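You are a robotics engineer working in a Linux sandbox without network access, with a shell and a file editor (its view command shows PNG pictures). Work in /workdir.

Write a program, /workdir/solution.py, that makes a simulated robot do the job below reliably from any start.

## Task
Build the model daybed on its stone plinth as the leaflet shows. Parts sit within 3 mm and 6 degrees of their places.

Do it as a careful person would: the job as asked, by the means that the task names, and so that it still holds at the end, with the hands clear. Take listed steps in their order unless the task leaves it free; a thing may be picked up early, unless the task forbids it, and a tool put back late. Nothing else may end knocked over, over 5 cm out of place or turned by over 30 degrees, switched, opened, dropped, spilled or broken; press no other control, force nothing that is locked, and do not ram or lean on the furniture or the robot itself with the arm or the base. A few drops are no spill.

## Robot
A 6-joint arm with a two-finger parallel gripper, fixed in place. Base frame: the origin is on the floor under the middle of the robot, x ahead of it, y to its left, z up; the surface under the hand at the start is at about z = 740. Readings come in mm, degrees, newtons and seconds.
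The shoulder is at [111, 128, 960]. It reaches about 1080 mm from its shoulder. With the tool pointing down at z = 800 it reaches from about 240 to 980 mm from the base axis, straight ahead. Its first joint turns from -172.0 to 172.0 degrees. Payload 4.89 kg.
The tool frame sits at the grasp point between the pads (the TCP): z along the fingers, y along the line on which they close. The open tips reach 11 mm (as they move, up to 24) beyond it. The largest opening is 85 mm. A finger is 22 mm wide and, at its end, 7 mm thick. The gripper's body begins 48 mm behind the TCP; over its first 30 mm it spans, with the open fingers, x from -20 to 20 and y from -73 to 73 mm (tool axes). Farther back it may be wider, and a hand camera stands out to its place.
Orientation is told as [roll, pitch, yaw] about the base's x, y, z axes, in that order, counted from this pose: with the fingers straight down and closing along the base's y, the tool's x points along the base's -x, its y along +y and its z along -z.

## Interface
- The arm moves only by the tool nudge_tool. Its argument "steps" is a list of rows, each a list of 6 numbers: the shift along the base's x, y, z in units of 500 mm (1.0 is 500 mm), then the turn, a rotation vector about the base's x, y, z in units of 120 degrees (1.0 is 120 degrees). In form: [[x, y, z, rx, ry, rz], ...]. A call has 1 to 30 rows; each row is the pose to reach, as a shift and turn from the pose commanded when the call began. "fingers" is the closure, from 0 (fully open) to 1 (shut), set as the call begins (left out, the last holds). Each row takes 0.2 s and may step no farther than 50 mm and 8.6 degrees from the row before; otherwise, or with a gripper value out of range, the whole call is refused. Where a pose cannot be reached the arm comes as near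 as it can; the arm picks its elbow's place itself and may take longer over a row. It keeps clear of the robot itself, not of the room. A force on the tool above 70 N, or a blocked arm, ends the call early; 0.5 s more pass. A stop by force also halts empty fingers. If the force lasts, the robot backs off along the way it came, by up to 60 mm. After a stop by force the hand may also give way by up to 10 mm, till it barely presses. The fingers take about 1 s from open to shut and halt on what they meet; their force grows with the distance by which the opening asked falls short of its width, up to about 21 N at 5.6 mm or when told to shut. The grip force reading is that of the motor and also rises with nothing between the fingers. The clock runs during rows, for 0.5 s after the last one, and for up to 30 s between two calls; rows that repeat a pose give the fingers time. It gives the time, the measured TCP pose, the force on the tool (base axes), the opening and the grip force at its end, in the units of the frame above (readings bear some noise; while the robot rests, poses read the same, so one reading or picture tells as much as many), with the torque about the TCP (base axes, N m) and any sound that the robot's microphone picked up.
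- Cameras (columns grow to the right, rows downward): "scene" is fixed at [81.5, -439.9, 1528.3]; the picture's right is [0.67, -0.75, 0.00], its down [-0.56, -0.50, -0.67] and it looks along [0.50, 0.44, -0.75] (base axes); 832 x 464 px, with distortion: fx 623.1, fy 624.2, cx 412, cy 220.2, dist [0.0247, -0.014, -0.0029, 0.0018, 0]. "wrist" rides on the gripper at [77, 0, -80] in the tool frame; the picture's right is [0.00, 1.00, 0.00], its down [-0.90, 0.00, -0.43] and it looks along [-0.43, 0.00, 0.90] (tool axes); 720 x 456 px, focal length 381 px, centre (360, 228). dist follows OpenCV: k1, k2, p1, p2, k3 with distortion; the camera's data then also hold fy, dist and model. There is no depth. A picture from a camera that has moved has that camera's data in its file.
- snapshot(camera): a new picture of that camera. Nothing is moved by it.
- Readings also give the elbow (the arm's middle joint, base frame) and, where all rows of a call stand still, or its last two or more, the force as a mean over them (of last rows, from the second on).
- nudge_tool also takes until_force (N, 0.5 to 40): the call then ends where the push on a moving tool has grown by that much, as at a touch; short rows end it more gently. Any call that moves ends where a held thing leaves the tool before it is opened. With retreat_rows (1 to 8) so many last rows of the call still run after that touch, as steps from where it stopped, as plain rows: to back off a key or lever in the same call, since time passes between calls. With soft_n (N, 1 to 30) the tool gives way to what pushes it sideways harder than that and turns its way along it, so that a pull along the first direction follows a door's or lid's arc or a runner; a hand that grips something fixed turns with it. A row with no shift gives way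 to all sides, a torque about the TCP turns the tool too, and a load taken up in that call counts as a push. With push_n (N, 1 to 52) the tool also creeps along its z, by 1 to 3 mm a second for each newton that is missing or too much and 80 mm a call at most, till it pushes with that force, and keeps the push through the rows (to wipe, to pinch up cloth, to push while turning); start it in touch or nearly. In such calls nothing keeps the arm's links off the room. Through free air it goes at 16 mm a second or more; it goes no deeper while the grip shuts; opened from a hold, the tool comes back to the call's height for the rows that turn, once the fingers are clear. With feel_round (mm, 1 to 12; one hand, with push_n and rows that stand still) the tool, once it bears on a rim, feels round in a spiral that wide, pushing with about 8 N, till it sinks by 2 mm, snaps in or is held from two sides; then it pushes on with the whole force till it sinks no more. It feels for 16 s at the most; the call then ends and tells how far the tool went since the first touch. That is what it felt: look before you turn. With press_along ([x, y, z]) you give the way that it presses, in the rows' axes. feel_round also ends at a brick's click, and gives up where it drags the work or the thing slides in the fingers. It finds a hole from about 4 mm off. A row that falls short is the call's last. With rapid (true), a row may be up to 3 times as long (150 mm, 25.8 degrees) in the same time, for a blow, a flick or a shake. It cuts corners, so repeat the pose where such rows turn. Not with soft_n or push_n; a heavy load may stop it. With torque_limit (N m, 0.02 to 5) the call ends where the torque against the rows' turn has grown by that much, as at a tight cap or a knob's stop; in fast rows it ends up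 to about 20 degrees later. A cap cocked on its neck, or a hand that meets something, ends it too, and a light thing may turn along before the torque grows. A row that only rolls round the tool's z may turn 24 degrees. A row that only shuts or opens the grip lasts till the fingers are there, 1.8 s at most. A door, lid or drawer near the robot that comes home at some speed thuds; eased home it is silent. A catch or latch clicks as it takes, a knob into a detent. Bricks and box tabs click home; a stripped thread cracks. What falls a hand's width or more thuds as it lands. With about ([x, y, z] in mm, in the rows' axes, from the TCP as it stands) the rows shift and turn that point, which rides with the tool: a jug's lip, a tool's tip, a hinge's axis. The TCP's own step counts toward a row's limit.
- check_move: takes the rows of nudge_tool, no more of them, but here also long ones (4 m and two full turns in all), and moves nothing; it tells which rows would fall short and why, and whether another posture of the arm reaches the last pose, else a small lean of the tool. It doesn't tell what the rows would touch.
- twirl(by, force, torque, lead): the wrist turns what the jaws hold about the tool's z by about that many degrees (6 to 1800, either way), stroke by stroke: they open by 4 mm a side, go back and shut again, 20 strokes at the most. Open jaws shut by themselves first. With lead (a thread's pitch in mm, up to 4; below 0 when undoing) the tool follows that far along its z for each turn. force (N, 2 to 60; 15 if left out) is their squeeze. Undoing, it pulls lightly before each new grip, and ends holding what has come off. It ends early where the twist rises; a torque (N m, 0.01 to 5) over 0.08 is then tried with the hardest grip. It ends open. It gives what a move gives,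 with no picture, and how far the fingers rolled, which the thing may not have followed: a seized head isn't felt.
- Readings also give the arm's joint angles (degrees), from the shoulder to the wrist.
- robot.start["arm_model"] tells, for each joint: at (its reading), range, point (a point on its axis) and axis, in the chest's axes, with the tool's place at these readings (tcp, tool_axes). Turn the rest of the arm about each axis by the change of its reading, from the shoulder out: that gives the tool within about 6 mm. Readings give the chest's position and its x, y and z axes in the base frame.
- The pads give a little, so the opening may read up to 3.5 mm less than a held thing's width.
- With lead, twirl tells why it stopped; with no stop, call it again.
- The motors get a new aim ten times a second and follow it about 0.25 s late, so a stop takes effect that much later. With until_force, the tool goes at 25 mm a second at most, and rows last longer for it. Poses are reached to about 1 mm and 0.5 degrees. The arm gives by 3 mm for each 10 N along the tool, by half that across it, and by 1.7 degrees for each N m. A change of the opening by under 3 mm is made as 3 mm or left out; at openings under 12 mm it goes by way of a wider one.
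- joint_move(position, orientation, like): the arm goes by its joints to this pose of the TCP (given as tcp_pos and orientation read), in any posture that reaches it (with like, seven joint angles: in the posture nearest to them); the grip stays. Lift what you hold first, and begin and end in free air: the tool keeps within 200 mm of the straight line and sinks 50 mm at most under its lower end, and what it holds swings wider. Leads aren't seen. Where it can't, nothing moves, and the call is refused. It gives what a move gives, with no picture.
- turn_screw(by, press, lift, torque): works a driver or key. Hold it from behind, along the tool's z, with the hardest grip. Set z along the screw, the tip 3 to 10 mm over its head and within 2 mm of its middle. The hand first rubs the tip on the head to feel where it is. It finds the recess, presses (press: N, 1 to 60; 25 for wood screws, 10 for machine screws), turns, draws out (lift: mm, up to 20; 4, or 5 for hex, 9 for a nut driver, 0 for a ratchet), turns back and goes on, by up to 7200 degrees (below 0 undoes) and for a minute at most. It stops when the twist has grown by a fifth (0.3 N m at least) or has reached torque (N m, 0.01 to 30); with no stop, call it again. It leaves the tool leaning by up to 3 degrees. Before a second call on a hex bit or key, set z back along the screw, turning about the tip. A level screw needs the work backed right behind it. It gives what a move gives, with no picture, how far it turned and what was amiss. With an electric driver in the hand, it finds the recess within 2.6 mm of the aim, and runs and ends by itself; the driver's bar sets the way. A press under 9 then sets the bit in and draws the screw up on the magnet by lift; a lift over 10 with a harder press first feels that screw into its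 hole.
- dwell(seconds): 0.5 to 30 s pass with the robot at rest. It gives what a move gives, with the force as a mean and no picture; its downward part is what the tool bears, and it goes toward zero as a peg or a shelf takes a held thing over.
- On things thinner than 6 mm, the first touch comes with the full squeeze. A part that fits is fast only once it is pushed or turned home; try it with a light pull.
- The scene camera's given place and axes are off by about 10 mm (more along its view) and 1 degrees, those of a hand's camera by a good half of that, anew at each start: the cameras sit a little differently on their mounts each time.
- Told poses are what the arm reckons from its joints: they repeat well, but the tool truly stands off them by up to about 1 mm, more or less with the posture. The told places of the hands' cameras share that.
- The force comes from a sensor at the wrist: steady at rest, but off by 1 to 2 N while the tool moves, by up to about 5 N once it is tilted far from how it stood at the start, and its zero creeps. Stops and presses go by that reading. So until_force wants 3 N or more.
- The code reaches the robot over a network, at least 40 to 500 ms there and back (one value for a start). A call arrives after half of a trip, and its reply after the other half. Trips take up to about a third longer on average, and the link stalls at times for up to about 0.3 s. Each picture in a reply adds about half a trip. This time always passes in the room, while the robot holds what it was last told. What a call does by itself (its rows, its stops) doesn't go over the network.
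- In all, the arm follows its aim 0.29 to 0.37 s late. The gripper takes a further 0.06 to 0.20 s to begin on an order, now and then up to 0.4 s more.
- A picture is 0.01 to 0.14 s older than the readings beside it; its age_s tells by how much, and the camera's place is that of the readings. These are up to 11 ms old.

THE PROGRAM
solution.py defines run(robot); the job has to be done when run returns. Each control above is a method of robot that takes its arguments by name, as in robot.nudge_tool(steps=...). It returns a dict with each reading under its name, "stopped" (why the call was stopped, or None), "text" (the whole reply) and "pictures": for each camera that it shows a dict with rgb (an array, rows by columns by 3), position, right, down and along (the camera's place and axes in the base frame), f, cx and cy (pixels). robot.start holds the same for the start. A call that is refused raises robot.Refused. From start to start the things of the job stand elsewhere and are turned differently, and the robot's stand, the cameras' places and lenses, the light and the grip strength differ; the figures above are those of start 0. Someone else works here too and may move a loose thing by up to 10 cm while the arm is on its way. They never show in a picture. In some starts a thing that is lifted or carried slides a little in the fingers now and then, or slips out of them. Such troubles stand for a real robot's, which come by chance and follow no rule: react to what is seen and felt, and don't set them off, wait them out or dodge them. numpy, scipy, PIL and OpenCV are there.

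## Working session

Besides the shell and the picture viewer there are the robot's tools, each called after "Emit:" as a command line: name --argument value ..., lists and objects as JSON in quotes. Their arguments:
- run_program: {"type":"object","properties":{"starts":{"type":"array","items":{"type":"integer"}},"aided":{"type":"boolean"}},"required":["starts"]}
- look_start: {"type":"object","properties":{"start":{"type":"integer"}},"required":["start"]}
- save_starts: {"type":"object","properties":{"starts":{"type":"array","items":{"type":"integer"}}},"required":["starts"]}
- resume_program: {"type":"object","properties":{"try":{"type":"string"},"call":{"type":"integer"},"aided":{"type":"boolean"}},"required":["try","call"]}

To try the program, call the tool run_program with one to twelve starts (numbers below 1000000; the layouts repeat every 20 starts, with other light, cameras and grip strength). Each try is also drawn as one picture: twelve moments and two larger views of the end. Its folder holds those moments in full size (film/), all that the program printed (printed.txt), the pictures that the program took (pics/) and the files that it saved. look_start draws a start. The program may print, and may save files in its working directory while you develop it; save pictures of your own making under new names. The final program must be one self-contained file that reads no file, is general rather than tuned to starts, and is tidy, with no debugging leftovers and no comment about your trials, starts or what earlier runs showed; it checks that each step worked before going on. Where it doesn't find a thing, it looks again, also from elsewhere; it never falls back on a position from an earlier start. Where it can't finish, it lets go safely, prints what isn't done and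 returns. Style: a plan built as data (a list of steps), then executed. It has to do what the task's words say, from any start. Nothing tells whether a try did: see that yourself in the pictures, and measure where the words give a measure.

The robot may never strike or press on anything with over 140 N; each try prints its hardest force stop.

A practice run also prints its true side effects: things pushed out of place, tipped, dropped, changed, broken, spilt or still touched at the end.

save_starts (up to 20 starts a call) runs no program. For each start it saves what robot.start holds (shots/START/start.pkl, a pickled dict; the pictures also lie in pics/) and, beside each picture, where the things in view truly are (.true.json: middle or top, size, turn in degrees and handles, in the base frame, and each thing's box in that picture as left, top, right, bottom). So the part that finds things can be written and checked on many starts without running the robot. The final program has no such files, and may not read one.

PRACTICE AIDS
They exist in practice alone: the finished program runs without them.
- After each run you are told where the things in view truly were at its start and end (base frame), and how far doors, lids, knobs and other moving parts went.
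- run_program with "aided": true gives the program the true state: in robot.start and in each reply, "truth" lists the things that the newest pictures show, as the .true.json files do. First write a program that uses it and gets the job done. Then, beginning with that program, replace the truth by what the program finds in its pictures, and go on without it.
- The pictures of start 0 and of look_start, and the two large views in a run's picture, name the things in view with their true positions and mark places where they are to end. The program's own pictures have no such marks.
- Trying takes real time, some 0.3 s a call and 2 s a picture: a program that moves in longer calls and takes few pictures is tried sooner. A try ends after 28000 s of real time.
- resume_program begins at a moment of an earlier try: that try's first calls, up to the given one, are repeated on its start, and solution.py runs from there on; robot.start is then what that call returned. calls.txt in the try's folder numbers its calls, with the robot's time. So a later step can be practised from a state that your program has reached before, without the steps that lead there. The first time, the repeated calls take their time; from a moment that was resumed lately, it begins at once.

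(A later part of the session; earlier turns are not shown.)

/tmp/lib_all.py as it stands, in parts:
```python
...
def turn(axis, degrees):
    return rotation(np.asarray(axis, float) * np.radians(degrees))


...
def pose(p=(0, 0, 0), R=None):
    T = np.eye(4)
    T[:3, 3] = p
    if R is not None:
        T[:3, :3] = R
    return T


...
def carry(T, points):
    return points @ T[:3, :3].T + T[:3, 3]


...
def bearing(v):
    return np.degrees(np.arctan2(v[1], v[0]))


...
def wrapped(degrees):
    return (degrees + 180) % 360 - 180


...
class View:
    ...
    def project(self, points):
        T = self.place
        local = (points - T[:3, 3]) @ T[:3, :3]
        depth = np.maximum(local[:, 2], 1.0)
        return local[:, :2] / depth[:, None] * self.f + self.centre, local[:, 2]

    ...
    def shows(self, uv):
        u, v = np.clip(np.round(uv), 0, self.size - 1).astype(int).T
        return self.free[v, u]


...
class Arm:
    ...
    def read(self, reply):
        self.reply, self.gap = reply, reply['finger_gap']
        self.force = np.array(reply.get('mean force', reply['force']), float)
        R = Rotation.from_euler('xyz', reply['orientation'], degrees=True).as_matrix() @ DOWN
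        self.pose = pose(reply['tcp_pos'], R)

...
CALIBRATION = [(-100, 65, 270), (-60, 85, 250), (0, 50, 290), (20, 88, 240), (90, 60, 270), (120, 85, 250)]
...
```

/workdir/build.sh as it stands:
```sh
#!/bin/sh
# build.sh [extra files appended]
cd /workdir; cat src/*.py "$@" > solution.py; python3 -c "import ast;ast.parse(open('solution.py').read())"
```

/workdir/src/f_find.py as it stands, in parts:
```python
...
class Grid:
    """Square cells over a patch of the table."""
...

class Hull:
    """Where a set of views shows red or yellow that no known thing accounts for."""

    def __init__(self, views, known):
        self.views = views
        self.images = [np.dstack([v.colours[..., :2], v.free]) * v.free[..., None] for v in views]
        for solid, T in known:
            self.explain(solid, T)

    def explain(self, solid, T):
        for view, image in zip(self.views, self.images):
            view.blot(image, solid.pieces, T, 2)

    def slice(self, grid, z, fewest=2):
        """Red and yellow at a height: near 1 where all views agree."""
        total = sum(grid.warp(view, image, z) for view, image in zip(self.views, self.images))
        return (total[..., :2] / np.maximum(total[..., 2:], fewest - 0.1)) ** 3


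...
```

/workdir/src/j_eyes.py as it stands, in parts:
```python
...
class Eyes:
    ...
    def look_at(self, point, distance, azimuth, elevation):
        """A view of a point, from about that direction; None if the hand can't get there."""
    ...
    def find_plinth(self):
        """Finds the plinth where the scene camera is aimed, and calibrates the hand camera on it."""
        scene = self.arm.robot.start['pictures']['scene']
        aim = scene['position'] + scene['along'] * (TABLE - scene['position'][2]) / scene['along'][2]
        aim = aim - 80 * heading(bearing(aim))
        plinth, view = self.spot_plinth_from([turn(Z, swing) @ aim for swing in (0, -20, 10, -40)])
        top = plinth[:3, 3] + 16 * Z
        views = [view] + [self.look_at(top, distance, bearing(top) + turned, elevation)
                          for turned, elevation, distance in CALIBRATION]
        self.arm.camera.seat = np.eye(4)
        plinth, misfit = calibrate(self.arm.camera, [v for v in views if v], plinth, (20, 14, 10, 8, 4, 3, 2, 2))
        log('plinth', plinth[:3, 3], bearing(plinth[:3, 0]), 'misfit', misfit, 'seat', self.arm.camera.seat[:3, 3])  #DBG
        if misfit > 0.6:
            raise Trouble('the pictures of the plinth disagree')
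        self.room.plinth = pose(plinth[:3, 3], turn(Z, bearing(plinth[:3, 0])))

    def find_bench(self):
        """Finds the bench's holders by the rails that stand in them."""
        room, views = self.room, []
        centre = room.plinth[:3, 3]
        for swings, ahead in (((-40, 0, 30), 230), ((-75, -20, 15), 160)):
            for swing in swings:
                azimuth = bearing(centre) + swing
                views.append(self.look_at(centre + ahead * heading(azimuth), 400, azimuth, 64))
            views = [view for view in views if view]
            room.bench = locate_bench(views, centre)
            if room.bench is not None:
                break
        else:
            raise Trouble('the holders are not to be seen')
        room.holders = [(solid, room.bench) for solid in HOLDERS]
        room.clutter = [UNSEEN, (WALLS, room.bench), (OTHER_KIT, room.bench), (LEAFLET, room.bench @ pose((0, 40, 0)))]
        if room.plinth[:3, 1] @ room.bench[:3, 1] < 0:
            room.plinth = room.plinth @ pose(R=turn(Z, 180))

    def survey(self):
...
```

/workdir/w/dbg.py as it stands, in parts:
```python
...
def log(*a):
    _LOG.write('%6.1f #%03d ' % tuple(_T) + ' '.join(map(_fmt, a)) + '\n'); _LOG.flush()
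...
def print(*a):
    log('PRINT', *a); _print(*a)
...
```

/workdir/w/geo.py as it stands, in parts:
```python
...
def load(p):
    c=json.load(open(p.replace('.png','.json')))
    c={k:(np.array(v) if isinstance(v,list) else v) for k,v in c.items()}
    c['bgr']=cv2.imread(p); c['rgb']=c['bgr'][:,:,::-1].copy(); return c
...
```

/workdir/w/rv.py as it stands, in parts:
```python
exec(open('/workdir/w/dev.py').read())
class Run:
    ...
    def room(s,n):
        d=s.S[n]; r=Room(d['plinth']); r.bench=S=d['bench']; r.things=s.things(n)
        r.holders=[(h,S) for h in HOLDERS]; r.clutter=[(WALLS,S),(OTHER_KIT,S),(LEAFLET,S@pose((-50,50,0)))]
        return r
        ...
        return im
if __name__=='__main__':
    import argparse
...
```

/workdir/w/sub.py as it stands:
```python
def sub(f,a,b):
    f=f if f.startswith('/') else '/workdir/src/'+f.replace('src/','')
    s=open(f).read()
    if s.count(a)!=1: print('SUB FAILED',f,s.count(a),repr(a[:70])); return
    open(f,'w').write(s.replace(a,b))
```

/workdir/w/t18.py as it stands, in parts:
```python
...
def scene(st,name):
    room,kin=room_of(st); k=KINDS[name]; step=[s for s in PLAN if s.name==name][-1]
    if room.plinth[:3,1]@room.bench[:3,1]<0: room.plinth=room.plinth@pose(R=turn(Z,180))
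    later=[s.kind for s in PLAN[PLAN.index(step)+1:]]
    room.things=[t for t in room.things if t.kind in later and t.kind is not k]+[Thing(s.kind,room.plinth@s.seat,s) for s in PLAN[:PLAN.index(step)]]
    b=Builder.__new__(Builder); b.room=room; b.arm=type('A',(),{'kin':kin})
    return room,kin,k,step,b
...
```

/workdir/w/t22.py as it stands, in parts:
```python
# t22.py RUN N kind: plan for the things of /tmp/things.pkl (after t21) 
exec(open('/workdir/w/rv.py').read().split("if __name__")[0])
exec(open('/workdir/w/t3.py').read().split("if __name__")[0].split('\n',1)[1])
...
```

```bash
cd /workdir && cat w/sub.py && python3 - <<'E'
import sys; sys.path.insert(0,'/workdir/w')
from sub import sub
sub('src/f_find.py','''class Hull:
''','''def by_veins(plinth, views):
    """The plinth's pose, turned so that x points to its more veined half."""
    grid, veins = Grid((-50, -55), (50, 55), 1.0), 0.0
    points = carry(plinth, grid.points(*np.indices(grid.shape), 16)).reshape(-1, 3)
    for view in views:
        uv = view.project(points)[0]
        shade = np.log(ndimage.map_coordinates(view.smooth[..., 0], uv.T[::-1], order=1) + 5).reshape(grid.shape)
        shown = ndimage.minimum_filter(view.shows(uv).reshape(grid.shape), 15)
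        veins = veins + shown * (ndimage.gaussian_filter(shade, 1) - ndimage.gaussian_filter(shade, 3))
    behind, ahead = (half.mean() for half in np.array_split(np.abs(veins), 2, axis=1))
    if DEBUG: print('veins', round(ahead / behind, 2))  #DBG
    return plinth @ pose(R=turn(Z, 180 * (behind > ahead)))


class Hull:
''')
E
cat > w/t25.py <<'E'
exec(open('/workdir/w/rv.py').read().split("if __name__")[0])
DEBUG=True
for d in sorted(glob.glob('/workdir/runs/*/state.pkl')):
    name=d.split('/')[-2]
    try:
        R=Run(name)
        n=min(k for k in R.S if R.S[k]['plinth'] is not None)
        if n<5: continue
        views=[R.view(k) for k in range(n-7,n)]
        L=int(name.split('start')[1])%20
        tr=[t for f in glob.glob(f'/workdir/shots/{L}/pics/*scene.true.json') for t in (lambda d:d['things'] if isinstance(d,dict) else d)(json.load(open(f))) if 'plinth' in t['name']][0]
        P=by_veins(R.S[n]['plinth'],views)
        print('   ',name,round(wrapped(bearing(P[:3,0])-tr['yaw'])))
    except Exception as e: print(name,'ERR',repr(e))
E
python3 w/t25.py | paste - - 
```

```text
def sub(f,a,b):
    f=f if f.startswith('/') else '/workdir/src/'+f.replace('src/','')
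    s=open(f).read()
    if s.count(a)!=1: print('SUB FAILED',f,s.count(a),repr(a[:70])); return
    open(f,'w').write(s.replace(a,b))
veins 0.31	    011_start0 0
veins 0.37	    011_start12 0
veins 0.3	    012_start0 0
veins 0.38	    012_start3 0
veins 0.31	    013_start0 0
veins 3.6	    013_start10 1
veins 0.42	    013_start14 0
veins 0.37	    013_start16 0
veins 0.31	    014_start0 0
veins 0.41	    014_start14 0
veins 0.32	    015_start24 0
veins 0.35	    015_start26 1
veins 0.35	    015_start27 0
veins 3.04	    015_start28 -1
veins 0.31	    019_start0 0
veins 0.37	    019_start16 0
veins 3.6	    020_start10 0
veins 3.32	    020_start21 0
veins 0.32	    020_start22 1
veins 0.36	    020_start23 0
veins 0.36	    021_start12 0
veins 0.32	    021_start5 0
veins 3.07	    023_start1 0
veins 0.25	    023_start13 0
veins 0.32	    023_start5 0
veins 0.31	    023_start9 0
veins 3.25	    024_start11 0
veins 0.35	    024_start2 0
veins 0.3	    024_start6 1
veins 3.85	    024_start8 0
```

```bash
cd /workdir && python3 - <<'E'
import sys; sys.path.insert(0,'/workdir/w')
from sub import sub
sub('src/j_eyes.py','''        if room.plinth[:3, 1] @ room.bench[:3, 1] < 0:
            room.plinth = room.plinth @ pose(R=turn(Z, 180))
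''','')
sub('src/j_eyes.py','''        views = [view] + [self.look_at(top, distance, bearing(top) + turned, elevation)
                          for turned, elevation, distance in CALIBRATION]
''','''        views = [view] + [self.look_at(top, distance, bearing(top) + turned, elevation)
                          for turned, elevation, distance in CALIBRATION]
        views = [view for view in views if view]
''')
sub('src/j_eyes.py','[v for v in views if v], plinth, (20','views, plinth, (20')
sub('src/j_eyes.py','self.room.plinth = pose(plinth[:3, 3], turn(Z, bearing(plinth[:3, 0])))','self.room.plinth = by_veins(pose(plinth[:3, 3], turn(Z, bearing(plinth[:3, 0]))), views)')
E
cat w/t3.py w/pl.py; cat src/e_arm.py src/g_room.py
```

```text
exec(open('/workdir/w/dev.py').read())
def room_of(st,flip=1):
    tr=truth_of(st); start=pickle.load(open(f'/workdir/shots/{st}/start.pkl','rb')); kin=Kinematics(start)
    p=tr[0]; room=Room(pose((*p['centre'][:2],TABLE),turn(Z,p['yaw'])))
    b=[t for t in tr if 'backrest' in t['name']][0]; S=room.bench=pose((*b['centre'][:2],TABLE),turn(Z,b['yaw']))
    room.holders=[(h,S) for h in HOLDERS]; room.clutter=[(WALLS,S),(OTHER_KIT,S),(LEAFLET,S@pose((-50,50,0))),(LEAFLET,S@pose((730,38,0)))]
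    for t in tr[1:]:
        k=[k for k in KINDS.values() if k.name.split()[-1] in t['name'] and k.name.split()[0] in t['name']][0]
        R=turn(Z,t['yaw']+90*(k.name=='bolster'))@turn(Y if k.name=='leg' else X,flip*t['tilt'])
        T=pose(t['centre']-R@k.solid.middle,R)
        low=carry(T,k.solid.corners)[:,2].min()
        if low<TABLE+1.2: T=shifted(T,(TABLE-low)*Z)
        room.things.append(Thing(k,T))
    return room,kin
def desc(m):
    a,b=m.thing.pose@m.grip.tool,m.goal@m.grip.tool
    tip=m.grip.tool[:3,3]+tip_reach(m.grip.width)*m.grip.tool[:3,2]
    return f"{m.cost:.1f} w{m.grip.width:.0f} tip{tip.round().astype(int).tolist()} tilt {slope(-a[:3,2]):.0f}/{slope(-b[:3,2]):.0f} gaps {m.take_gap}/{m.leave_gap} drop {m.drop}"
if __name__=='__main__':
  for st in map(int,sys.argv[2:]):
    room,kin=room_of(st); t0=time.time(); print('==',st)
    for step in PLAN:
        goals=step.kind.twins(room.plinth@step.seat)
        loose=room.loose(step.kind)
        if not loose:
            room.things.append(Thing(step.kind,goals[0],step)); continue
        moves=[m for t in loose if (m:=plan_move(kin,room,t,goals,step.drops))]
        if moves:
            m=min(moves,key=lambda m:m.cost); th=m.thing
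            if m.cost>float(sys.argv[1]): print('  ',step.name,desc(m))
        else:
            th=loose[0]; m=plan_parking(kin,room,th)
            print('  ',step.name,'NO MOVE',th.middle.round(),round(slope(th.pose[:3,2])),'park:',m and (desc(m),round(slope(m.goal[:3,2]))), 'shove', (s:=plan_shove(kin,room,th)) and (round(slope(-s[0][:3,2])),apart(s[0],s[1])[0].round()))
        th.pose=goals[0]; th.built=step
    print('   time',round(time.time()-t0))
import sys; a=sys.argv[1:]; sys.argv=sys.argv[:1]
exec(open('/workdir/w/rv.py').read().split("if __name__")[0])
R=Run(a[0]); out=[]
for n in range(int(a[1]),min(int(a[2]),max(R.S))+1,int(a[3]) if len(a)>3 else 1):
    d=R.S[n]; P=d['plinth']
    if P is not None: out.append('#%d %.1f %.1f %.1f %.2f'%(n,*P[:3,3],bearing(P[:3,0])))
print(' | '.join(out))
# ---------------------------------------------------------------- the arm

GIVE = 0.3  # mm that the arm gives for each newton


class Trouble(Exception):
    """Something did not go as planned; the step may be tried again."""


class Kinematics:
    """Joint angles of the arm, elbow up, for stacks of tool poses."""

    def __init__(self, start):
        model = start['arm_model']
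        points = np.array(model['point']) + start['chest position']
        self.base = points[0]
        side = np.array(model['axis'][1])

        def in_plane(v):
            return np.linalg.norm(v - side * (v @ side))

        self.upper, self.fore = in_plane(points[3] - points[1]), in_plane(points[4] - points[3])
        self.offset = (points[5] - points[0]) @ side
        to_tcp = np.array(model['tcp']) + start['chest position'] - points[5]
        self.wrist, self.hand = abs(to_tcp @ model['axis'][5]), abs(to_tcp @ model['axis'][6])

    def solve(self, poses):
        """Angles (swing, shoulder, elbow, pitch, bend, roll) and the middles of the wrist's links."""
        x, z = poses[:, :3, 0], poses[:, :3, 2]
        centre = poses[:, :3, 3] - self.hand * z
        c = centre - self.base
        flat = np.maximum(np.hypot(c[:, 0], c[:, 1]), self.offset + 1)
        swing = np.arctan2(c[:, 1], c[:, 0]) - np.arcsin(self.offset / flat)
        out = np.c_[np.cos(swing), np.sin(swing), 0 * swing]
        side = np.cross(Z, out)
        u = unit(np.cross(z, side))
        w = c - self.wrist * u
        r, h = (w * out).sum(1), w[:, 2]
        cosine = (r ** 2 + h ** 2 - self.upper ** 2 - self.fore ** 2) / (2 * self.upper * self.fore)
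        elbow = np.arccos(np.clip(cosine, -1, 1))
        shoulder = np.arctan2(r, h) - np.arctan2(self.fore * np.sin(elbow),
                                                 self.upper + self.fore * np.cos(elbow))
        pitch = shoulder + elbow + np.pi / 2 - np.arctan2((u * out).sum(1), u[:, 2])
        bend = np.arccos(np.clip((z * side).sum(1), -1, 1))
        roll = np.arctan2(-(x * np.cross(z, u)).sum(1), -(x * u).sum(1))
        second = centre - self.wrist * u
        links = np.stack([centre, second, second - (self.offset - 7) * side], axis=1)
        return np.degrees(np.c_[swing, shoulder, elbow, pitch, bend, roll]), links, r

    def reaches(self, poses, chart, spare=1.0):
        """Can the arm take these poses, clear of itself and the room? A goal wants something to spare."""
        q, links, out = self.solve(poses)
        swing, _, elbow, pitch, bend, roll = q.T
        folded = np.abs(pitch - 88)
        return ((elbow > 5 + 12 * spare) & (elbow < 156 - 6 * spare) & (out > 100 + 10 * spare)
                & (folded < 143 - 5 * spare) & (np.abs(roll) < 173 - 4 * spare) & (np.abs(swing) < 107 - 3 * spare)
                & (bend > 18 + 4 * spare) & (bend < 143 - 4 * spare - 14 * ramp(folded, 60, 110))
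                & (chart.over(links, 60).min(1) > 68 + 10 * spare))


def leaning(axis):
    """The shortest turn from straight down to this tool axis."""
    normal = np.cross(-Z, axis)
    return rotation(unit(normal) * np.arctan2(np.linalg.norm(normal), -axis[2]))


def yaw_of(T):
    return bearing((leaning(T[:3, 2]).T @ T[:3, :3] @ DOWN)[:, 0])


def upright(p, yaw, tilt=0.0):
    """A tool pose whose camera looks toward the yaw; a tilt leans the fingers that way too."""
    return pose(p, turn(Z, yaw) @ turn(Y, -tilt) @ DOWN)


def straight(A, B, pace=46.0, swing=7.8):
    step = step_between(A, B)
    n = int(np.ceil(max(np.linalg.norm(step[:3]) / pace, np.degrees(np.linalg.norm(step[3:])) / swing, 1)))
    return [stepped(A, step * (i + 1) / n) for i in range(n)]


class Arm:
    """Sends poses to the robot and keeps its last readings."""

    def __init__(self, robot):
        self.robot, self.kin = robot, Kinematics(robot.start)
        self.read(robot.start)
        self.aim, self.opening = self.pose, self.gap
        self.camera = Camera(table_chroma(robot.start['pictures']['wrist']['rgb']))
        self.biases = []

    def read(self, reply):
        self.reply, self.gap = reply, reply['finger_gap']
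        self.force = np.array(reply.get('mean force', reply['force']), float)
        R = Rotation.from_euler('xyz', reply['orientation'], degrees=True).as_matrix() @ DOWN
        self.pose = pose(reply['tcp_pos'], R)

    def follow(self, poses, opening=None, **options):
        """Goes through the poses. False if a call was stopped or fell short."""
        if opening is not None:
            self.opening = float(np.clip(opening, 0, 85.3))
            options['fingers'] = 1 - self.opening / 85.3
        for first in range(0, len(poses), 30):
            batch = poses[first:first + 30]
            steps = [step_between(self.aim, T) for T in batch]
            rows = [[*map(float, s[:3] / 500), *map(float, np.degrees(s[3:]) / 120)] for s in steps]
            self.read(self.robot.nudge_tool(steps=rows, **options))
            self.aim = batch[-1]
            distance, angle = apart(self.pose, self.aim)
            if self.reply['stopped'] or distance > 4 + GIVE * np.linalg.norm(self.force) or angle > 2:
                if 'until_force' not in options: log('  !short', distance, angle, self.reply['text'][-200:])  #DBG
                self.aim = self.pose
                return False
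        return True

    def line(self, T, pace=46.0, rest=0, **options):
        return self.follow(straight(self.aim, T, pace) + [T] * rest, **options)

    def swing(self, A, B):
        """Poses on an arc round the robot from A to B; the wrist rolls the way that its joint allows."""
        rolls = self.kin.solve(np.array([A, B]))[0]
        first, last = yaw_of(A), yaw_of(B)
        last += 360 * np.round((first + np.diff(rolls[:, 0] - rolls[:, 5])[0] - last) / 360)
        lean = np.degrees(np.arccos(np.clip(A[:3, 2] @ B[:3, 2], -1, 1)))
        a, b = (np.array([np.hypot(*T[:2, 3]), bearing(T[:3, 3]), T[2, 3]]) for T in (A, B))
        length = np.linalg.norm((b - a) * (1, np.radians(max(a[0], b[0])), 1))
        n = int(np.ceil(max(length / 46, np.hypot(last - first, 1.2 * lean) / 7.0, 1)))
        poses = []
        for t in np.arange(1, n + 1) / n:
            axis, (radius, angle, height) = unit(A[:3, 2] * (1 - t) + B[:3, 2] * t), a + t * (b - a)
            poses.append(pose(radius * heading(angle) + height * Z,
                              leaning(axis) @ turn(Z, first + t * (last - first)) @ DOWN))
        return [T for pair in zip([A] + poses, poses) for T in straight(*pair, 48, 8.3)]

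    def look(self):
        """A picture from the hand. Its told place is brought into the frame of the tool's readings."""
        view = View(self.robot.snapshot(camera='wrist')['pictures']['wrist'], self.camera, self.gap)
        bias = view.tool[:3, 3] - self.pose[:3, 3]
        self.biases.append(bias)
        view.told = shifted(view.told, -(bias + np.mean(self.biases[-25:], axis=0)) / 2)
        view.mask_hand()
        return view


def aimed(point, distance, azimuth, elevation, seat=np.eye(4)):
    """The tool pose at which the camera looks at a point."""
    T = upright((0, 0, 0), azimuth, 90 - elevation - 25.46)
    camera = T @ MOUNT @ seat
    return shifted(T, point - distance * camera[:3, 2] - camera[:3, 3])


# ---------------------------------------------------------------- the room

@dataclass(eq=False)
class Thing:
    """A part of the kit, where it is believed to be, and the step that has built it in."""
    kind: Kind
    pose: np.ndarray
    built: object = None

    @property
    def placed(self):
        return self.kind.solid, self.pose

    @property
    def middle(self):
        return carry(self.pose, self.kind.solid.middle)


class Room:
    """What is known of the bench and all that stands on it."""

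    def __init__(self, plinth):
        self.plinth, self.bench = plinth, None
        self.holders, self.clutter, self.things = [], [], []

    def solids(self, *without):
        return ([(PLINTH, self.plinth)] * (self.plinth is not None) + self.holders + self.clutter
                + [thing.placed for thing in self.things if thing not in without])

    def loose(self, kind=None):
        return [thing for thing in self.things if not thing.built and kind in (None, thing.kind)]

    def missing(self, kind):
        return kind.count - sum(thing.kind is kind for thing in self.things)

    def open_steps(self, plan):
        return [step for step in plan if not any(thing.built is step for thing in self.things)]

    def seat_of(self, step):
        """Where a step's part belongs; for one that goes into the seat frame, by where that has come to lie."""
        frames = [t for t in self.things if t.built and t.built is not step and t.kind.solid is FRAME and step.depth]
        return (frames[0].pose @ inverse(frames[0].built.seat) if frames else self.plinth) @ step.seat

    def in_place(self, step, T, tolerance=2.0):
        seat = step.kind.nearest(self.seat_of(step), T)
        return same_pose(step.kind, T, seat, tolerance, 8) and abs(step_between(seat, T)[5]) < np.radians(2 * tolerance)

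    def settled(self, kind, T):
        """A pose that all but stands in a holder or rests on the table, brought to that height."""
        for place in RACKED.get(kind.name, ()):
            if same_pose(kind, T, self.bench @ place, 6, 3):
                return pose((*T[:2, 3], TABLE + place[2, 3]), turn(Z, bearing(T[:3, 0])))
        gap = carry(T, kind.solid.corners)[:, 2].min() - TABLE
        return shifted(T, -gap * Z) if gap < 1.6 and np.abs(T[2, :3]).max() > 0.999 else T

    def on_plinth(self, thing):
        return bool(near_by(*thing.placed, [(PLINTH_SPACE, self.plinth)], 3))

    def least_likeness(self, thing):
        """Less will do for a soft part, and on the model, where a part is seen against its own colour."""
        return FAINT if thing.kind.soft or self.on_plinth(thing) else LIKELY

    def move_model(self, plinth):
        for thing in self.things:
            if thing.built:
                thing.pose = plinth @ inverse(self.plinth) @ thing.pose
        self.plinth = plinth

    def chart(self, *without):
        return Relief(Grid((-300, -1200), (1300, 900), 4.0), self.solids(*without))

    def close_up(self, point, *without):
        return Relief(around(point, 270, 1.0), self.solids(*without))

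    def on_bench(self, points):
        local = carry(inverse(self.bench), points)
        return ((local >= BENCH.min(0)) & (local <= BENCH.max(0)))[..., :2].all(-1)

    def free_spots(self, thing, count=4):
        """Roomy places on the table, well within reach, to set a thing down."""
        chart = self.chart(thing)
        points = chart.grid.points(*np.indices(chart.grid.shape))
        free = (chart.layer(0) < TABLE + 1) & self.on_bench(points)
        room = np.minimum(ndimage.distance_transform_edt(free) * chart.grid.cell, thing.kind.solid.radius + 70)
        reach = np.hypot(points[..., 0], points[..., 1])
        merit = room - np.abs(reach - 620) / 12 - np.linalg.norm(points - thing.middle, axis=2) / 60
        merit[(reach < 380) | (reach > 880) | (room < thing.kind.solid.radius + 8)] = -np.inf
        spots = []
        while len(spots) < count and np.isfinite(merit.max()):
            spots.append(points.reshape(-1, 3)[merit.argmax()])
            merit[np.linalg.norm(points - spots[-1], axis=2) < 70] = -np.inf
        return spots


def route(arm, chart, goal, body, hub):
    """Poses that take a body up, across and down to the goal, as clear of everything as may be."""
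    start, best = arm.aim, (np.inf, None)

    def raised(T, height, inward):
        return shifted(T, max(height - T[2, 3], 0) * Z + inward * unit((hub - T[:3, 3]) * (1, 1, 0)))

    def rise(T, via):
        """Straight up for the first bit, so that the hand is free before it moves aside."""
        return [T, shifted(T, min(via[2, 3] - T[2, 3], 30) * Z), via]

    low = min(start[2, 3], goal[2, 3])
    options = itertools.product(low + np.array([0, 40, 80, 130, 190, 260, 340]), *[(0, 70, 160)] * 2)
    for height, out, back in sorted(options, key=lambda o: o[0] + o[1] + o[2]):
        cost = (height - low + out + back) / 100
        if cost >= best[0]:
            break
        up, down = rise(start, raised(start, height, out)), rise(goal, raised(goal, height, back))[::-1]
        if not arm.kin.reaches(np.array(up[1:] + down), chart, 0).all():
            continue
        up, down = ([T for a, b in zip(leg, leg[1:]) if apart(a, b)[0] > 1 for T in straight(a, b)]
                    for leg in (up, down))
        first, last = raised(start, height, out), raised(goal, height, back)
        path = up + up[-1:] + arm.swing(first, last) + [last] * bool(down) + down
        poses = np.array(path)
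        if arm.kin.reaches(poses, chart, 0).all():
            cost += 0.6 * (chart.headroom(poses, body, 16) < 16).sum()
            if cost < best[0] and chart.headroom(poses, body, 0).min() > 2:
                best = cost, path
    return best[1]
```

```bash
cd /workdir && cat src/h_grip.py; cat w/c1.py w/chaos.py
```

```text
# ---------------------------------------------------------------- choosing a grip

HOVER = 60.0
STEEPEST = 62.0


@dataclass(eq=False)
class Grip:
    """The tool's pose in the frame of the part that it holds. In an `edgy` grip the part may swing round."""
    tool: np.ndarray
    width: float
    cost: float
    edgy: bool = False

    def holds(self, gap):
        return gap > 4 if self.edgy else abs(gap + 0.5 - self.width) < 3


@dataclass
class Move:
    """A thing, the grip to take it by and the pose to leave it in; it is let go `drop` above that."""
    cost: float
    thing: Thing
    grip: Grip
    goal: np.ndarray
    take_gap: float
    leave_gap: float
    drop: float


@functools.cache
def grips_of(kind, rough):
    """The grips, rough or not, in which the pads get a fair hold of a part."""
    solid, grips = kind.solid, []
    centre = solid.skin(3.0).mean(0)
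    for pinch in [pinch for pinch in kind.pinches if pinch.rough == rough]:
        axes = turn(X, pinch.roll).T
        closing, (other, up) = axes[pinch.axis], np.delete(axes, pinch.axis, axis=0)
        width = np.ptp(pinch.faces)
        pads = np.array([(x, y, tip_reach(width) - z) for y in both(width / 2 - 1.3)
                         for x in np.arange(-10, 11, 2.0) for z in np.arange(0.5, 30)])
        fingers = Solid(finger_pieces(round(width + 3))).skin(2.5)
        for lean, side in itertools.product(range(-180, 180, 10), (0, 180)):
            R = turn(closing, lean) @ np.array([np.cross(up, closing), closing, -up]).T @ turn(Z, side)
            for spot, height in itertools.product(pinch.spots, pinch.heights):
                tool = pose(np.mean(pinch.faces) * closing + spot * other + height * up - tip_reach(width) * R[:, 2], R)
                touching = solid.distance(carry(tool, pads)) < 0
                area = touching.reshape(2, -1).sum(1).min()
                if area >= 7 and solid.distance(carry(tool, fingers)).min() > 0.8:
                    lever = np.linalg.norm(np.cross(carry(tool, pads[touching]).mean(0) - centre, closing))
                    facing = 0.004 * spot * (other @ R[:, 0])
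                    grips.append(Grip(tool, width, pinch.cost + 12 / area + lever / 100 - facing))
    return grips


def edgy_grips(thing, relief):
    """Grips on whatever edges a part offers as it lies, where friction will hold them."""
    solid, grips = thing.kind.solid, []
    points = carry(thing.pose, np.vstack([solid.skin(2.0), solid.edge_samples()[0]]))
    yaws = bearing(thing.pose[:3, :3] @ solid.lengthwise) + np.arange(0, 360, 45 if solid.radius < 45 else 90)
    for yaw, lean, roll in itertools.product(yaws, mirrored(0, 20, 40), mirrored(0, 10, 20, 35)):
        R = upright(np.zeros(3), yaw, lean)[:3, :3] @ turn(X, roll)
        local = points @ R
        for x in np.arange(local[:, 0].min(), local[:, 0].max(), 9):
            strip = local[np.abs(local[:, 0] - x) < 11]
            for tip in strip[:, 2].min() + np.arange(4, min(np.ptp(strip[:, 2]) + 4, 36), 1.5):
                held = strip[strip[:, 2] < tip]
                low, high = held[:, 1].min(), held[:, 1].max()
                tips = np.array([(x + dx, y, tip) for dx in both(11) for y in (low - 7, low, high, high + 7)])
                if relief.over(tips @ R.T, 0).min() < 1 or high - low > 76:
                    break
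                inner = held[(held[:, 2] < tip - 1.5) & (np.abs(held[:, 0] - x) < 9.5)]
                a, b = (inner[np.abs(inner[:, 1] - side) < 0.4][:, ::2] for side in (low, high))
                if len(a) and len(b) and high - low > 5:
                    askew = np.degrees(np.arctan2(np.linalg.norm(a[:, None] - b, axis=2).min(), high - low))
                    tool = pose(R @ (x, (low + high) / 2, tip - tip_reach(high - low)), R)
                    bite = tip - max(a[:, 1].min(), b[:, 1].min())
                    cost = askew / 15 + abs(x - local[:, 0].mean()) / 30 + 2 / bite
                    grips += [Grip(inverse(thing.pose) @ tool, high - low, cost, True)] * int(askew < 28)
    return grips


def way_out(tool):
    """The way nearest to straight up in which the open jaws can leave a part; also for a stack of poses."""
    closing = tool[..., :3, 1]
    return unit(Z - closing * closing[..., 2:])


def reach_cost(kin, chart, tools, fine=False):
    """The cost of having the tool at these poses and over them; infinite where the arm can't.

    Upright tools with level jaws cost least. For `fine` work the camera has to look down from above.
    """
    tilt = np.degrees(np.arccos(np.clip(-tools[:, 2, 2], -1, 1)))
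    allowed = (tilt < 36) & (tools[:, 2, 0] > -0.35) if fine else tilt < STEEPEST
    for rise in (0, HOVER + 15):
        lifted = tools.copy()
        lifted[:, :3, 3] += rise * way_out(tools)
        allowed &= kin.reaches(lifted, chart)
    q = kin.solve(lifted)[0]
    cost = ((tilt / 35) ** 2 + tilt / 50 + np.abs(tools[:, 2, 1])
            + ramp(-q[:, 2], -35, -12) + 0.4 * ramp(np.abs(q[:, 5]), 120, 169))
    return np.where(allowed, cost, np.inf)


def jaw_room(relief, solid, T, grip, spares):
    """The cheapest opening at which the hand can come down on a part or leave it: (cost, opening)."""
    tool = T @ grip.tool
    way = way_out(tool)
    passed = [shifted(tool, rise * way) for rise in ((0,) if way[2] > 0.995 else (0, 12, 30, HOVER))]
    shut = relief.tightness(tool, hand_skin(round(grip.width)))
    best = np.inf, None
    for spare, cost in spares:
        gap = min(round(grip.width + spare), 85)
        if shut + cost < best[0]:
            cost += max(shut, *(relief.tightness(P, hand_skin(gap)) for P in passed))
            hand = carry(grip.tool, hand_skin(gap, 4.0))
            hand = hand[np.linalg.norm(hand - solid.middle, axis=1) < solid.radius + 45]
            if cost < best[0] and all(solid.distance(hand + rise * way @ T[:3, :3]).min() > 0.8
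                                      for rise in (0, 6, 14, 26, 40)):
                best = cost, gap
    return best


TAKING, LEAVING = ((18, 0), (12, 0.15), (7, 0.5)), ((12, 0), (6, 0.2))


def plan_move(kin, room, thing, goals, drops=(0,), without=(), limit=np.inf, rough=None):
    """The best way to bring a thing to one of some poses, or None. Things in `without` count as gone.

    If it need not be done finely, the `rough` grips that may be used as well are given.
    """
    solid, grips = thing.kind.solid, grips_of(thing.kind, False) + (rough or [])
    tools, chart = np.array([grip.tool for grip in grips]), room.chart(thing, *without)
    costs = reach_cost(kin, chart, thing.pose @ tools) + [grip.cost for grip in grips]
    usable = np.flatnonzero(np.isfinite(costs))
    if not len(usable) or not len(goals):
        return None
    costs = costs[usable, None] + np.array([reach_cost(kin, chart, goal @ tools[usable], rough is None)
                                            for goal in goals]).T

    @functools.cache
    def relief(x, y):
        return room.close_up(np.array([x, y]), thing, *without)

    @functools.cache
    def taking(grip):
        return jaw_room(relief(*thing.middle[:2]), solid, thing.pose, grip, TAKING)

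    best = None
    for index in np.argsort(costs, axis=None):
        row, column = np.unravel_index(index, costs.shape)
        grip, goal = grips[usable[row]], goals[column]
        if costs[row, column] >= limit:
            break
        take_cost, take_gap = taking(grip)
        for drop in drops:
            cost = costs[row, column] + take_cost + 0.4 * drop
            if cost < limit:
                there = relief(*np.round(carry(goal, solid.middle)[:2], -1))
                leave_cost, leave_gap = jaw_room(there, solid, shifted(goal, drop * Z), grip, LEAVING)
                if cost + leave_cost < limit:
                    limit = cost + leave_cost
                    best = Move(limit, thing, grip, goal, take_gap, leave_gap, drop)
    return best


def laid(kind, R, spots):
    return [resting(kind.solid, turn(Z, yaw) @ R, spot) for spot in spots for yaw in range(0, 360, 30)]


def plan_parking(kin, room, thing, without=()):
    """A way to put a thing on a perch or a free spot, if may be so that it can be got further from there."""
    kind, spots = thing.kind, room.free_spots(thing)
    step = thing.built or next(step for step in room.open_steps(PLAN) if step.kind is kind)
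    seats, gone = kind.twins(room.seat_of(step)), [thing, *without, *filter(room.on_plinth, room.loose())]
    others = [solid for solid in room.solids(thing, *without) if solid[0] not in HOLDERS]
    drops, rough = (0, 5, 10, 15) if kind.perches else (0,), grips_of(kind, True)
    better = [T for T, rest in (room.bench @ np.array(perch) for perch in kind.perches)
              if not near_by(kind.solid, T, others, 10)
              and plan_move(kin, room, Thing(kind, rest), seats, step.drops, gone)]
    move, fallback = plan_move(kin, room, thing, better, drops, without, rough=rough), None
    if move:
        return move
    for R in kind.parks:
        stage = goals = laid(kind, R, spots)
        while move := plan_move(kin, room, thing, goals, drops, without, rough=rough):
            parked, fallback = Thing(kind, move.goal), fallback or move
            if (plan_move(kin, room, parked, seats, step.drops, gone)
                    or plan_move(kin, room, parked, better, drops, gone, rough=rough)):
                return move
            goals = [T for T in goals if apart(T, move.goal)[1] > 1]
        better += stage
    return fallback


def plan_rescue(kin, room, thing, without=()):
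    """A way to take a thing anyhow and lay it on a free spot, tipped so that it falls toward its best side."""
    kind, R, spots = thing.kind, thing.pose[:3, :3], room.free_spots(thing, 3)
    grips = grips_of(kind, True) + edgy_grips(thing, room.close_up(thing.middle, thing, *without))
    best = max((kind.parks[0][2] * (s, s, 1) for s in (-1, 1)), key=lambda up: up @ R[2])
    axis = unit(np.cross(best, R[2]) + 0.02 * kind.solid.lengthwise)
    wrong = np.degrees(np.arccos(np.clip(best @ R[2], -1, 1)))
    for angle in sorted({min(wrong, most) for most in (100, 58, 35, 0)}, reverse=True):
        goals = laid(kind, R @ turn(axis, angle), spots)
        if move := plan_move(kin, room, thing, goals, (0, 5, 10), without, rough=grips):
            return move
    return None


def plan_shove(kin, room, thing):
    """Tool poses between which the open finger tips push a flat thing sideways into the clear."""
    solid, relief, chart = thing.kind.solid, room.close_up(thing.middle, thing), room.chart(thing)
    hand, best = hand_skin(70), (np.inf, None)
    if solid.high[2] > 16 or slope(thing.pose[:3, 2]) > 5:
        return None
    for side, lean, camera, length in itertools.product((-1, 1), (0, 15, 25, 35, 45), (0, 180), (20, 30, 45)):
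        way = unit(side * thing.pose[:3, 1] * (1, 1, 0))
        R = turn(np.cross(Z, way), lean) @ turn(Z, bearing(way) + camera) @ DOWN
        points = hand @ R.T
        points[:, 2] += (height := 2.5 - points[:, 2].min())
        front = (points[points[:, 2] < solid.high[2]] @ way).max()
        start = pose(thing.middle * (1, 1, 0) + (TABLE + height) * Z - (solid.high[1] + front + 3) * way, R)
        swept = [shifted(start, way * (length + 3) * t) for t in (0, 0.5, 1)]
        there = shifted(thing.pose, length * way)
        cost = (reach_cost(kin, chart, np.array(swept)).max() + max(relief.tightness(T, hand) for T in swept)
                + relief.tightness(shifted(there, 2 * Z), solid.skin(4.0)))
        if cost < np.inf:
            cost += min(grip.cost + jaw_room(relief, solid, there, grip, TAKING)[0]
                        for grip in grips_of(thing.kind, False) if grip.tool[2, 2] < -0.999)
            if cost - length / 200 < best[0]:
                best = cost - length / 200, (swept[0], swept[-1], there)
    return best[1]



CHAOS = {}
_init = Builder.__init__
def _i(self, robot):
    _init(self, robot); global _rng
    k = int(abs(robot.start['tcp_pos'][0]) * 10); _rng = np.random.default_rng(k)
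    CHAOS.update({a: list(b) for a, b in SETS[k % len(SETS)].items()}); log('CHAOS', str(CHAOS))
Builder.__init__ = _i
SPLIT = -100
SETS = [{'long apron': ['lift'], 'cushion': ['model'], 'backrest': ['lift', 'table'], 'armrest': ['lift', 'model']},
        {'leg': ['lift'], 'short apron': ['table'], 'long apron': ['table'], 'low table': ['table'], 'backrest': ['model'], 'armrest': ['table', 'lift']}]

CHAOS = globals().get('CHAOS', {})
_approach = Hands.approach
_rng = np.random.default_rng(globals().get('SEED', 0))
def _chaos(self, step, seat):
    todo = CHAOS.get(step.name)
    if todo:
        where, todo[:] = todo[0], todo[1:]
        room, thing, arm = self.room, self.move.thing, self.arm
        goal = room.plinth @ seat
        for _i in range(60):
            if where == 'lift':
                arm.line(stepped(arm.aim, np.r_[_rng.normal(size=2) * 5, _rng.uniform(-10, 15), np.radians(_rng.normal(size=3) * (2, 2, 4))])); T = arm.pose @ self.hold; break
            if where == 'model':
                p = carry(room.plinth, np.array([_rng.uniform(-100, 100), _rng.uniform(-55, 55), 0]))
            else:
                t = _rng.uniform(0.2, 0.7); p = (1 - t) * arm.pose[:3, 3] + t * goal[:3, 3] + _rng.uniform(-40, 40, 3)
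                if PLINTH_SPACE.distance(carry(inverse(room.plinth), np.array([[p[0], p[1], 800]])))[0] < 50 and _i < 30: continue
            T = pose((p[0], p[1], goal[2, 3]), turn(Z, _rng.uniform(-35, 35)) @ goal[:3, :3])
            clear = -room.close_up(T[:3, 3], thing).headroom([T], thing.kind.solid.skin(3.0), 16)[0]
            T = shifted(T, max(clear + _rng.uniform(18, 35), 24) * Z)
            try:
                self.carry_to(T); break
            except Trouble:
                if not self.move: raise
        log('  CHAOS', step.name, where, carry(T, thing.kind.solid.middle), carry(inverse(room.plinth), T[:3, 3]))
        rows = [[0.0] * 6] * 4
        arm.read(arm.robot.nudge_tool(steps=rows, fingers=1 - (self.move.grip.width + 8) / 85.3))
        arm.follow([arm.aim] * 2, 0)
        self.check_hold()
    _approach(self, step, seat)
Hands.approach = _chaos
```

```bash
cd /workdir && ./build.sh w/dbg.py
```

```text
(no output)
```

Emit:
run_program --starts '[31,35,37,38,39,33]'

```text
start 31: the program ran to its end; ended at 760 s after 428 calls; force stops 0; side effects: none; picture: runs/026_start31/film.png
truly, at the start (base frame, mm): stone plinth middle [663.0, 35.0, 748.0], turned 17.0 degrees; model leg middle [864.0, -127.0, 770.0], turned -71.0 degrees; model leg middle [812.0, -228.0, 770.0], turned -146.0 degrees; model leg middle [994.0, -231.0, 770.0], turned -110.0 degrees; model leg middle [541.0, -136.0, 770.0], turned -103.0 degrees; short apron middle [872.0, -299.0, 751.0], turned -149.0 degrees; long apron middle [850.0, 33.0, 756.0], turned -90.0 degrees; short apron middle [1069.0, -281.0, 751.0], turned 7.0 degrees; long apron middle [900.0, 33.0, 756.0], turned -90.0 degrees; seat frame middle [751.0, 256.0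, 746.0], turned -6.0 degrees; yellow model pad middle [721.0, 366.0, 746.0], turned 0.0 degrees; red model pad middle [668.0, 427.0, 746.0], turned -1.0 degrees; model backrest middle [955.0, 33.0, 764.0], turned -90.0 degrees; model armrest middle [705.0, -216.0, 760.0], turned 0.0 degrees; model armrest middle [705.0, -262.0, 760.0], turned 0.0 degrees; model bolster middle [597.0, -193.0, 747.0], turned 3.0 degrees
truly, at the end (base frame, mm): stone plinth middle [663.0, 35.0, 748.0], turned 17.0 degrees; model leg middle [776.0, 22.0, 776.0], turned 17.0 degrees; model leg middle [551.0, 48.0, 776.0], turned 17.0 degrees; model leg middle [577.0, -38.0, 776.0], turned -163.0 degrees; short apron middle [564.0, 5.0, 785.0], turned 107.0 degrees; long apron middle [677.0, -8.0, 785.0], turned 17.0 degrees; seat frame middle [664.0, 35.0, 802.0], turned 17.0 degrees; yellow model pad middle [670.0, 17.0, 810.0], turned 17.0 degrees; red model pad middle [659.0, 53.0, 810.0], turned 17.0 degrees; model backrest middle [650.0, 80.0, 820.0], turned -163.0 degrees; model armrest middle [767.0, 62.0, 816.0], turned 107.0 degrees; model armrest middle [564.0, -1.0, 816.0], turned 107.0 degrees; model bolster middle [746.0, 61.0, 823.0], turned -163.0 degrees; model cushion middle [713.0, 52.0, 823.0], turned 107.0 degrees; model bolster middle [582.0, 11.0, 823.0], turned 17.0 degrees; model cushion middle [617.0, 20.0, 823.0], turned 18.0 degrees

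start 35: the program ran to its end; ended at 768 s after 457 calls; force stops 0; side effects: none; picture: runs/026_start35/film.png
truly, at the start (base frame, mm): stone plinth middle [612.0, 182.0, 748.0], turned -175.0 degrees; model leg middle [570.0, 326.0, 770.0], turned 172.0 degrees; model leg middle [708.0, 51.0, 770.0], turned -180.0 degrees; model leg middle [799.0, -116.0, 770.0], turned 47.0 degrees; model leg middle [827.0, -76.0, 770.0], turned 110.0 degrees; short apron middle [865.0, -42.0, 761.0], turned -90.0 degrees; long apron middle [800.0, 183.0, 756.0], turned -90.0 degrees; short apron middle [915.0, -42.0, 761.0], turned -90.0 degrees; long apron middle [850.0, 183.0, 756.0], turned -90.0 degrees; seat frame middle [722.0, 378.0, 746.0], turned 5.0 degrees; yellow model pad middle [681.0, 525.0, 746.0], turned 2.0 degrees; red model pad middle [663.0, 595.0, 746.0], turned -4.0 degrees; model backrest middle [905.0, 183.0, 764.0], turned -90.0 degrees; model armrest middle [655.0, -66.0, 760.0], turned 0.0 degrees; model armrest middle [655.0, -112.0, 760.0], turned 0.0 degrees; model bolster middle [514.0, 39.0, 747.0], turned 7.0 degrees
truly, at the end (base frame, mm): stone plinth middle [612.0, 182.0, 748.0], turned -175.0 degrees; model leg middle [505.0, 218.0, 776.0], turned -85.0 degrees; model leg middle [720.0, 147.0, 776.0], turned -175.0 degrees; model leg middle [513.0, 128.0, 776.0], turned -175.0 degrees; short apron middle [508.0, 172.0, 785.0], turned 95.0 degrees; long apron middle [616.0, 137.0, 785.0], turned 5.0 degrees; seat frame middle [612.0, 183.0, 802.0], turned -175.0 degrees; yellow model pad middle [611.0, 202.0, 810.0], turned 5.0 degrees; red model pad middle [615.0, 165.0, 810.0], turned 5.0 degrees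; model backrest middle [617.0, 136.0, 820.0], turned -175.0 degrees; model armrest middle [506.0, 178.0, 816.0], turned -84.0 degrees; model armrest middle [718.0, 197.0, 816.0], turned -85.0 degrees; model bolster middle [526.0, 175.0, 823.0], turned -175.0 degrees; model cushion middle [663.0, 188.0, 823.0], turned -174.0 degrees; model bolster middle [698.0, 191.0, 823.0], turned 5.0 degrees; model cushion middle [563.0, 178.0, 823.0], turned 94.0 degrees

start 37: the program ran to its end; ended at 692 s after 412 calls; force stops 0; side effects: none; picture: runs/026_start37/film.png
truly, at the start (base frame, mm): stone plinth middle [733.0, 28.0, 748.0], turned -88.0 degrees; model leg middle [868.0, -151.0, 770.0], turned 19.0 degrees; model leg middle [599.0, 65.0, 770.0], turned 21.0 degrees; model leg middle [819.0, -256.0, 770.0], turned -97.0 degrees; model leg middle [801.0, -208.0, 770.0], turned 77.0 degrees; short apron middle [807.0, -323.0, 751.0], turned -38.0 degrees; long apron middle [850.0, 33.0, 756.0], turned -90.0 degrees; short apron middle [930.0, -319.0, 751.0], turned 127.0 degrees; long apron middle [900.0, 33.0, 756.0], turned -90.0 degrees; seat frame middle [715.0, 249.0, 746.0], turned -7.0 degrees; yellow model pad middle [742.0, 367.0, 746.0], turned -179.0 degrees; red model pad middle [694.0, 439.0, 746.0], turned 7.0 degrees; model backrest middle [955.0, 33.0, 764.0], turned -90.0 degrees; model armrest middle [705.0, -216.0, 760.0], turned 0.0 degrees; model armrest middle [705.0, -262.0, 760.0], turned 0.0 degrees; model bolster middle [614.0, -48.0, 747.0], turned -177.0 degrees
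truly, at the end (base frame, mm): stone plinth middle [733.0, 28.0, 748.0], turned -88.0 degrees; model leg middle [690.0, -77.0, 776.0], turned 2.0 degrees; model leg middle [780.0, -75.0, 776.0], turned -178.0 degrees; model leg middle [684.0, 131.0, 776.0], turned -179.0 degrees; short apron middle [735.0, -76.0, 785.0], turned -178.0 degrees; seat frame middle [732.0, 28.0, 802.0], turned -88.0 degrees; yellow model pad middle [712.0, 28.0, 810.0], turned -88.0 degrees; red model pad middle [750.0, 28.0, 810.0], turned -88.0 degrees; model backrest middle [779.0, 29.0, 820.0], turned 91.0 degrees; model armrest middle [730.0, -78.0, 816.0], turned 2.0 degrees; model armrest middle [724.0, 134.0, 816.0], turned 2.0 degrees; model bolster middle [734.0, -59.0, 823.0], turned 91.0 degrees; model cushion middle [730.0, 78.0, 823.0], turned 3.0 degrees; model bolster middle [729.0, 113.0, 823.0], turned 91.0 degrees; model cushion middle [734.0, -21.0, 823.0], turned 92.0 degrees; model table middle [732.0, 27.0, 828.0], turned 92.0 degrees

start 38: the program ran to its end; ended at 1155 s after 530 calls; force stops 0; side effects: none; picture: runs/026_start38/film.png
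truly, at the start (base frame, mm): stone plinth middle [466.0, -365.0, 748.0], turned -64.0 degrees; model leg middle [312.0, -587.0, 764.0], turned -35.0 degrees; model leg middle [494.0, -801.0, 773.0], turned -30.0 degrees; model leg middle [297.0, -733.0, 770.0], turned 55.0 degrees; model leg middle [249.0, -503.0, 770.0], turned 32.0 degrees; short apron middle [476.0, -748.0, 761.0], turned -135.0 degrees; long apron middle [589.0, -542.0, 756.0], turned -135.0 degrees; short apron middle [183.0, -736.0, 751.0], turned -33.0 degrees; long apron middle [624.0, -578.0, 756.0], turned -135.0 degrees; seat frame middle [684.0, -320.0, 746.0], turned -43.0 degrees; yellow model pad middle [737.0, -217.0, 746.0], turned -47.0 degrees; red model pad middle [801.0, -178.0, 746.0], turned -43.0 degrees; model backrest middle [663.0, -617.0, 764.0], turned -135.0 degrees; model armrest middle [310.0, -616.0, 760.0], turned -45.0 degrees; model armrest middle [278.0, -648.0, 760.0], turned -45.0 degrees; model bolster middle [353.0, -803.0, 747.0], turned 72.0 degrees
truly, at the end (base frame, mm): stone plinth middle [466.0, -365.0, 748.0], turned -64.0 degrees; model leg middle [471.0, -478.0, 776.0], turned -64.0 degrees; model leg middle [462.0, -252.0, 776.0], turned 116.0 degrees; model leg middle [381.0, -291.0, 776.0], turned -154.0 degrees; long apron middle [426.0, -385.0, 785.0], turned -64.0 degrees; seat frame middle [466.0, -365.0, 802.0], turned -64.0 degrees; yellow model pad middle [449.0, -374.0, 810.0], turned -64.0 degrees; red model pad middle [483.0, -357.0, 810.0], turned 116.0 degrees; model backrest middle [509.0, -345.0, 820.0], turned -64.0 degrees; model armrest middle [507.0, -463.0, 816.0], turned 26.0 degrees; model armrest middle [416.0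, -272.0, 816.0], turned 26.0 degrees; model bolster middle [428.0, -289.0, 823.0], turned 116.0 degrees; model cushion middle [445.0, -320.0, 823.0], turned -154.0 degrees; model bolster middle [503.0, -442.0, 823.0], turned 116.0 degrees; model cushion middle [489.0, -411.0, 823.0], turned -64.0 degrees; model table middle [467.0, -365.0, 828.0], turned -64.0 degrees
Trying again: the red pad is not in the fingers

start 39: the program ran to its end; ended at 825 s after 461 calls; force stops 0; side effects: none; picture: runs/026_start39/film.png
truly, at the start (base frame, mm): stone plinth middle [628.0, 36.0, 748.0], turned -90.0 degrees; model leg middle [684.0, -232.0, 770.0], turned -123.0 degrees; model leg middle [508.0, -297.0, 770.0], turned 20.0 degrees; model leg middle [512.0, -83.0, 770.0], turned -43.0 degrees; short apron middle [682.0, -345.0, 751.0], turned -6.0 degrees; long apron middle [750.0, 33.0, 756.0], turned -90.0 degrees; short apron middle [865.0, -192.0, 761.0], turned -90.0 degrees; long apron middle [800.0, 33.0, 756.0], turned -90.0 degrees; seat frame middle [555.0, 303.0, 746.0], turned 176.0 degrees; yellow model pad middle [797.0, 285.0, 746.0], turned 116.0 degrees; red model pad middle [610.0, 428.0, 746.0], turned 11.0 degrees; model backrest middle [855.0, 33.0, 764.0], turned -90.0 degrees; model armrest middle [605.0, -216.0, 760.0], turned 0.0 degrees; model armrest middle [605.0, -262.0, 760.0], turned 0.0 degrees; model bolster middle [881.0, -324.0, 747.0], turned -112.0 degrees; model cushion middle [471.0, -200.0, 747.0], turned 138.0 degrees
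truly, at the end (base frame, mm): stone plinth middle [628.0, 35.0, 748.0], turned -90.0 degrees; model leg middle [583.0, 139.0, 776.0], turned 90.0 degrees; model leg middle [584.0, -69.0, 776.0], turned 0.0 degrees; model leg middle [674.0, -69.0, 776.0], turned 90.0 degrees; long apron middle [674.0, 36.0, 785.0], turned 90.0 degrees; short apron middle [629.0, -69.0, 785.0], turned -179.0 degrees; long apron middle [583.0, 35.0, 785.0], turned 90.0 degrees; seat frame middle [628.0, 35.0, 802.0], turned -89.0 degrees; yellow model pad middle [609.0, 35.0, 810.0], turned 91.0 degrees; red model pad middle [647.0, 35.0, 810.0], turned -89.0 degrees; model backrest middle [675.0, 36.0, 820.0], turned -89.0 degrees; model armrest middle [622.0, 141.0, 816.0], turned 1.0 degrees; model armrest middle [624.0, -71.0, 816.0], turned 1.0 degrees; model bolster middle [628.0, -50.0, 823.0], turned -89.0 degrees; model cushion middle [627.0, 85.0, 823.0], turned 0.0 degrees; model bolster middle [626.0, 121.0, 823.0], turned 91.0 degrees
Trying again: the cushion is not where it was

start 33: the program ran to its end; ended at 1202 s after 602 calls; force stops 0; side effects: none; picture: runs/026_start33/film.png
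truly, at the start (base frame, mm): stone plinth middle [441.0, -386.0, 748.0], turned -2.0 degrees; model leg middle [373.0, -817.0, 770.0], turned 132.0 degrees; model leg middle [467.0, -715.0, 749.0], turned -146.0 degrees; model leg middle [175.0, -543.0, 770.0], turned 13.0 degrees; model leg middle [253.0, -450.0, 770.0], turned -70.0 degrees; short apron middle [347.0, -735.0, 751.0], turned -141.0 degrees; long apron middle [589.0, -542.0, 756.0], turned -135.0 degrees; short apron middle [511.0, -783.0, 761.0], turned -135.0 degrees; long apron middle [624.0, -578.0, 756.0], turned -135.0 degrees; seat frame middle [690.0, -324.0, 746.0], turned -41.0 degrees; yellow model pad middle [737.0, -217.0, 746.0], turned -47.0 degrees; red model pad middle [855.0, -249.0, 746.0], turned -48.0 degrees; model backrest middle [663.0, -617.0, 764.0], turned -135.0 degrees; model armrest middle [310.0, -616.0, 760.0], turned -45.0 degrees; model armrest middle [278.0, -648.0, 760.0], turned -45.0 degrees; model bolster middle [537.0, -886.0, 747.0], turned -162.0 degrees
truly, at the end (base frame, mm): stone plinth middle [441.0, -386.0, 748.0], turned -2.0 degrees; model leg middle [543.0, -435.0, 776.0], turned 88.0 degrees; model leg middle [546.0, -344.0, 776.0], turned -92.0 degrees; model leg middle [335.0, -427.0, 776.0], turned 88.0 degrees; model leg middle [339.0, -337.0, 776.0], turned -2.0 degrees; short apron middle [336.0, -382.0, 785.0], turned 88.0 degrees; long apron middle [440.0, -432.0, 785.0], turned -2.0 degrees; seat frame middle [441.0, -386.0, 802.0], turned -2.0 degrees; yellow model pad middle [441.0, -406.0, 810.0], turned -2.0 degrees; red model pad middle [441.0, -367.0, 810.0], turned -2.0 degrees; model backrest middle [443.0, -340.0,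 820.0], turned -2.0 degrees; model armrest middle [547.0, -395.0, 816.0], turned 88.0 degrees; model armrest middle [335.0, -387.0, 816.0], turned 88.0 degrees; model bolster middle [526.0, -390.0, 823.0], turned 178.0 degrees; model cushion middle [492.0, -388.0, 823.0], turned -93.0 degrees; model bolster middle [355.0, -382.0, 823.0], turned 178.0 degrees
Trying again: the armrest does not go in
Trying again: the armrest does not go in
Trying again: the armrest is not in the fingers
```

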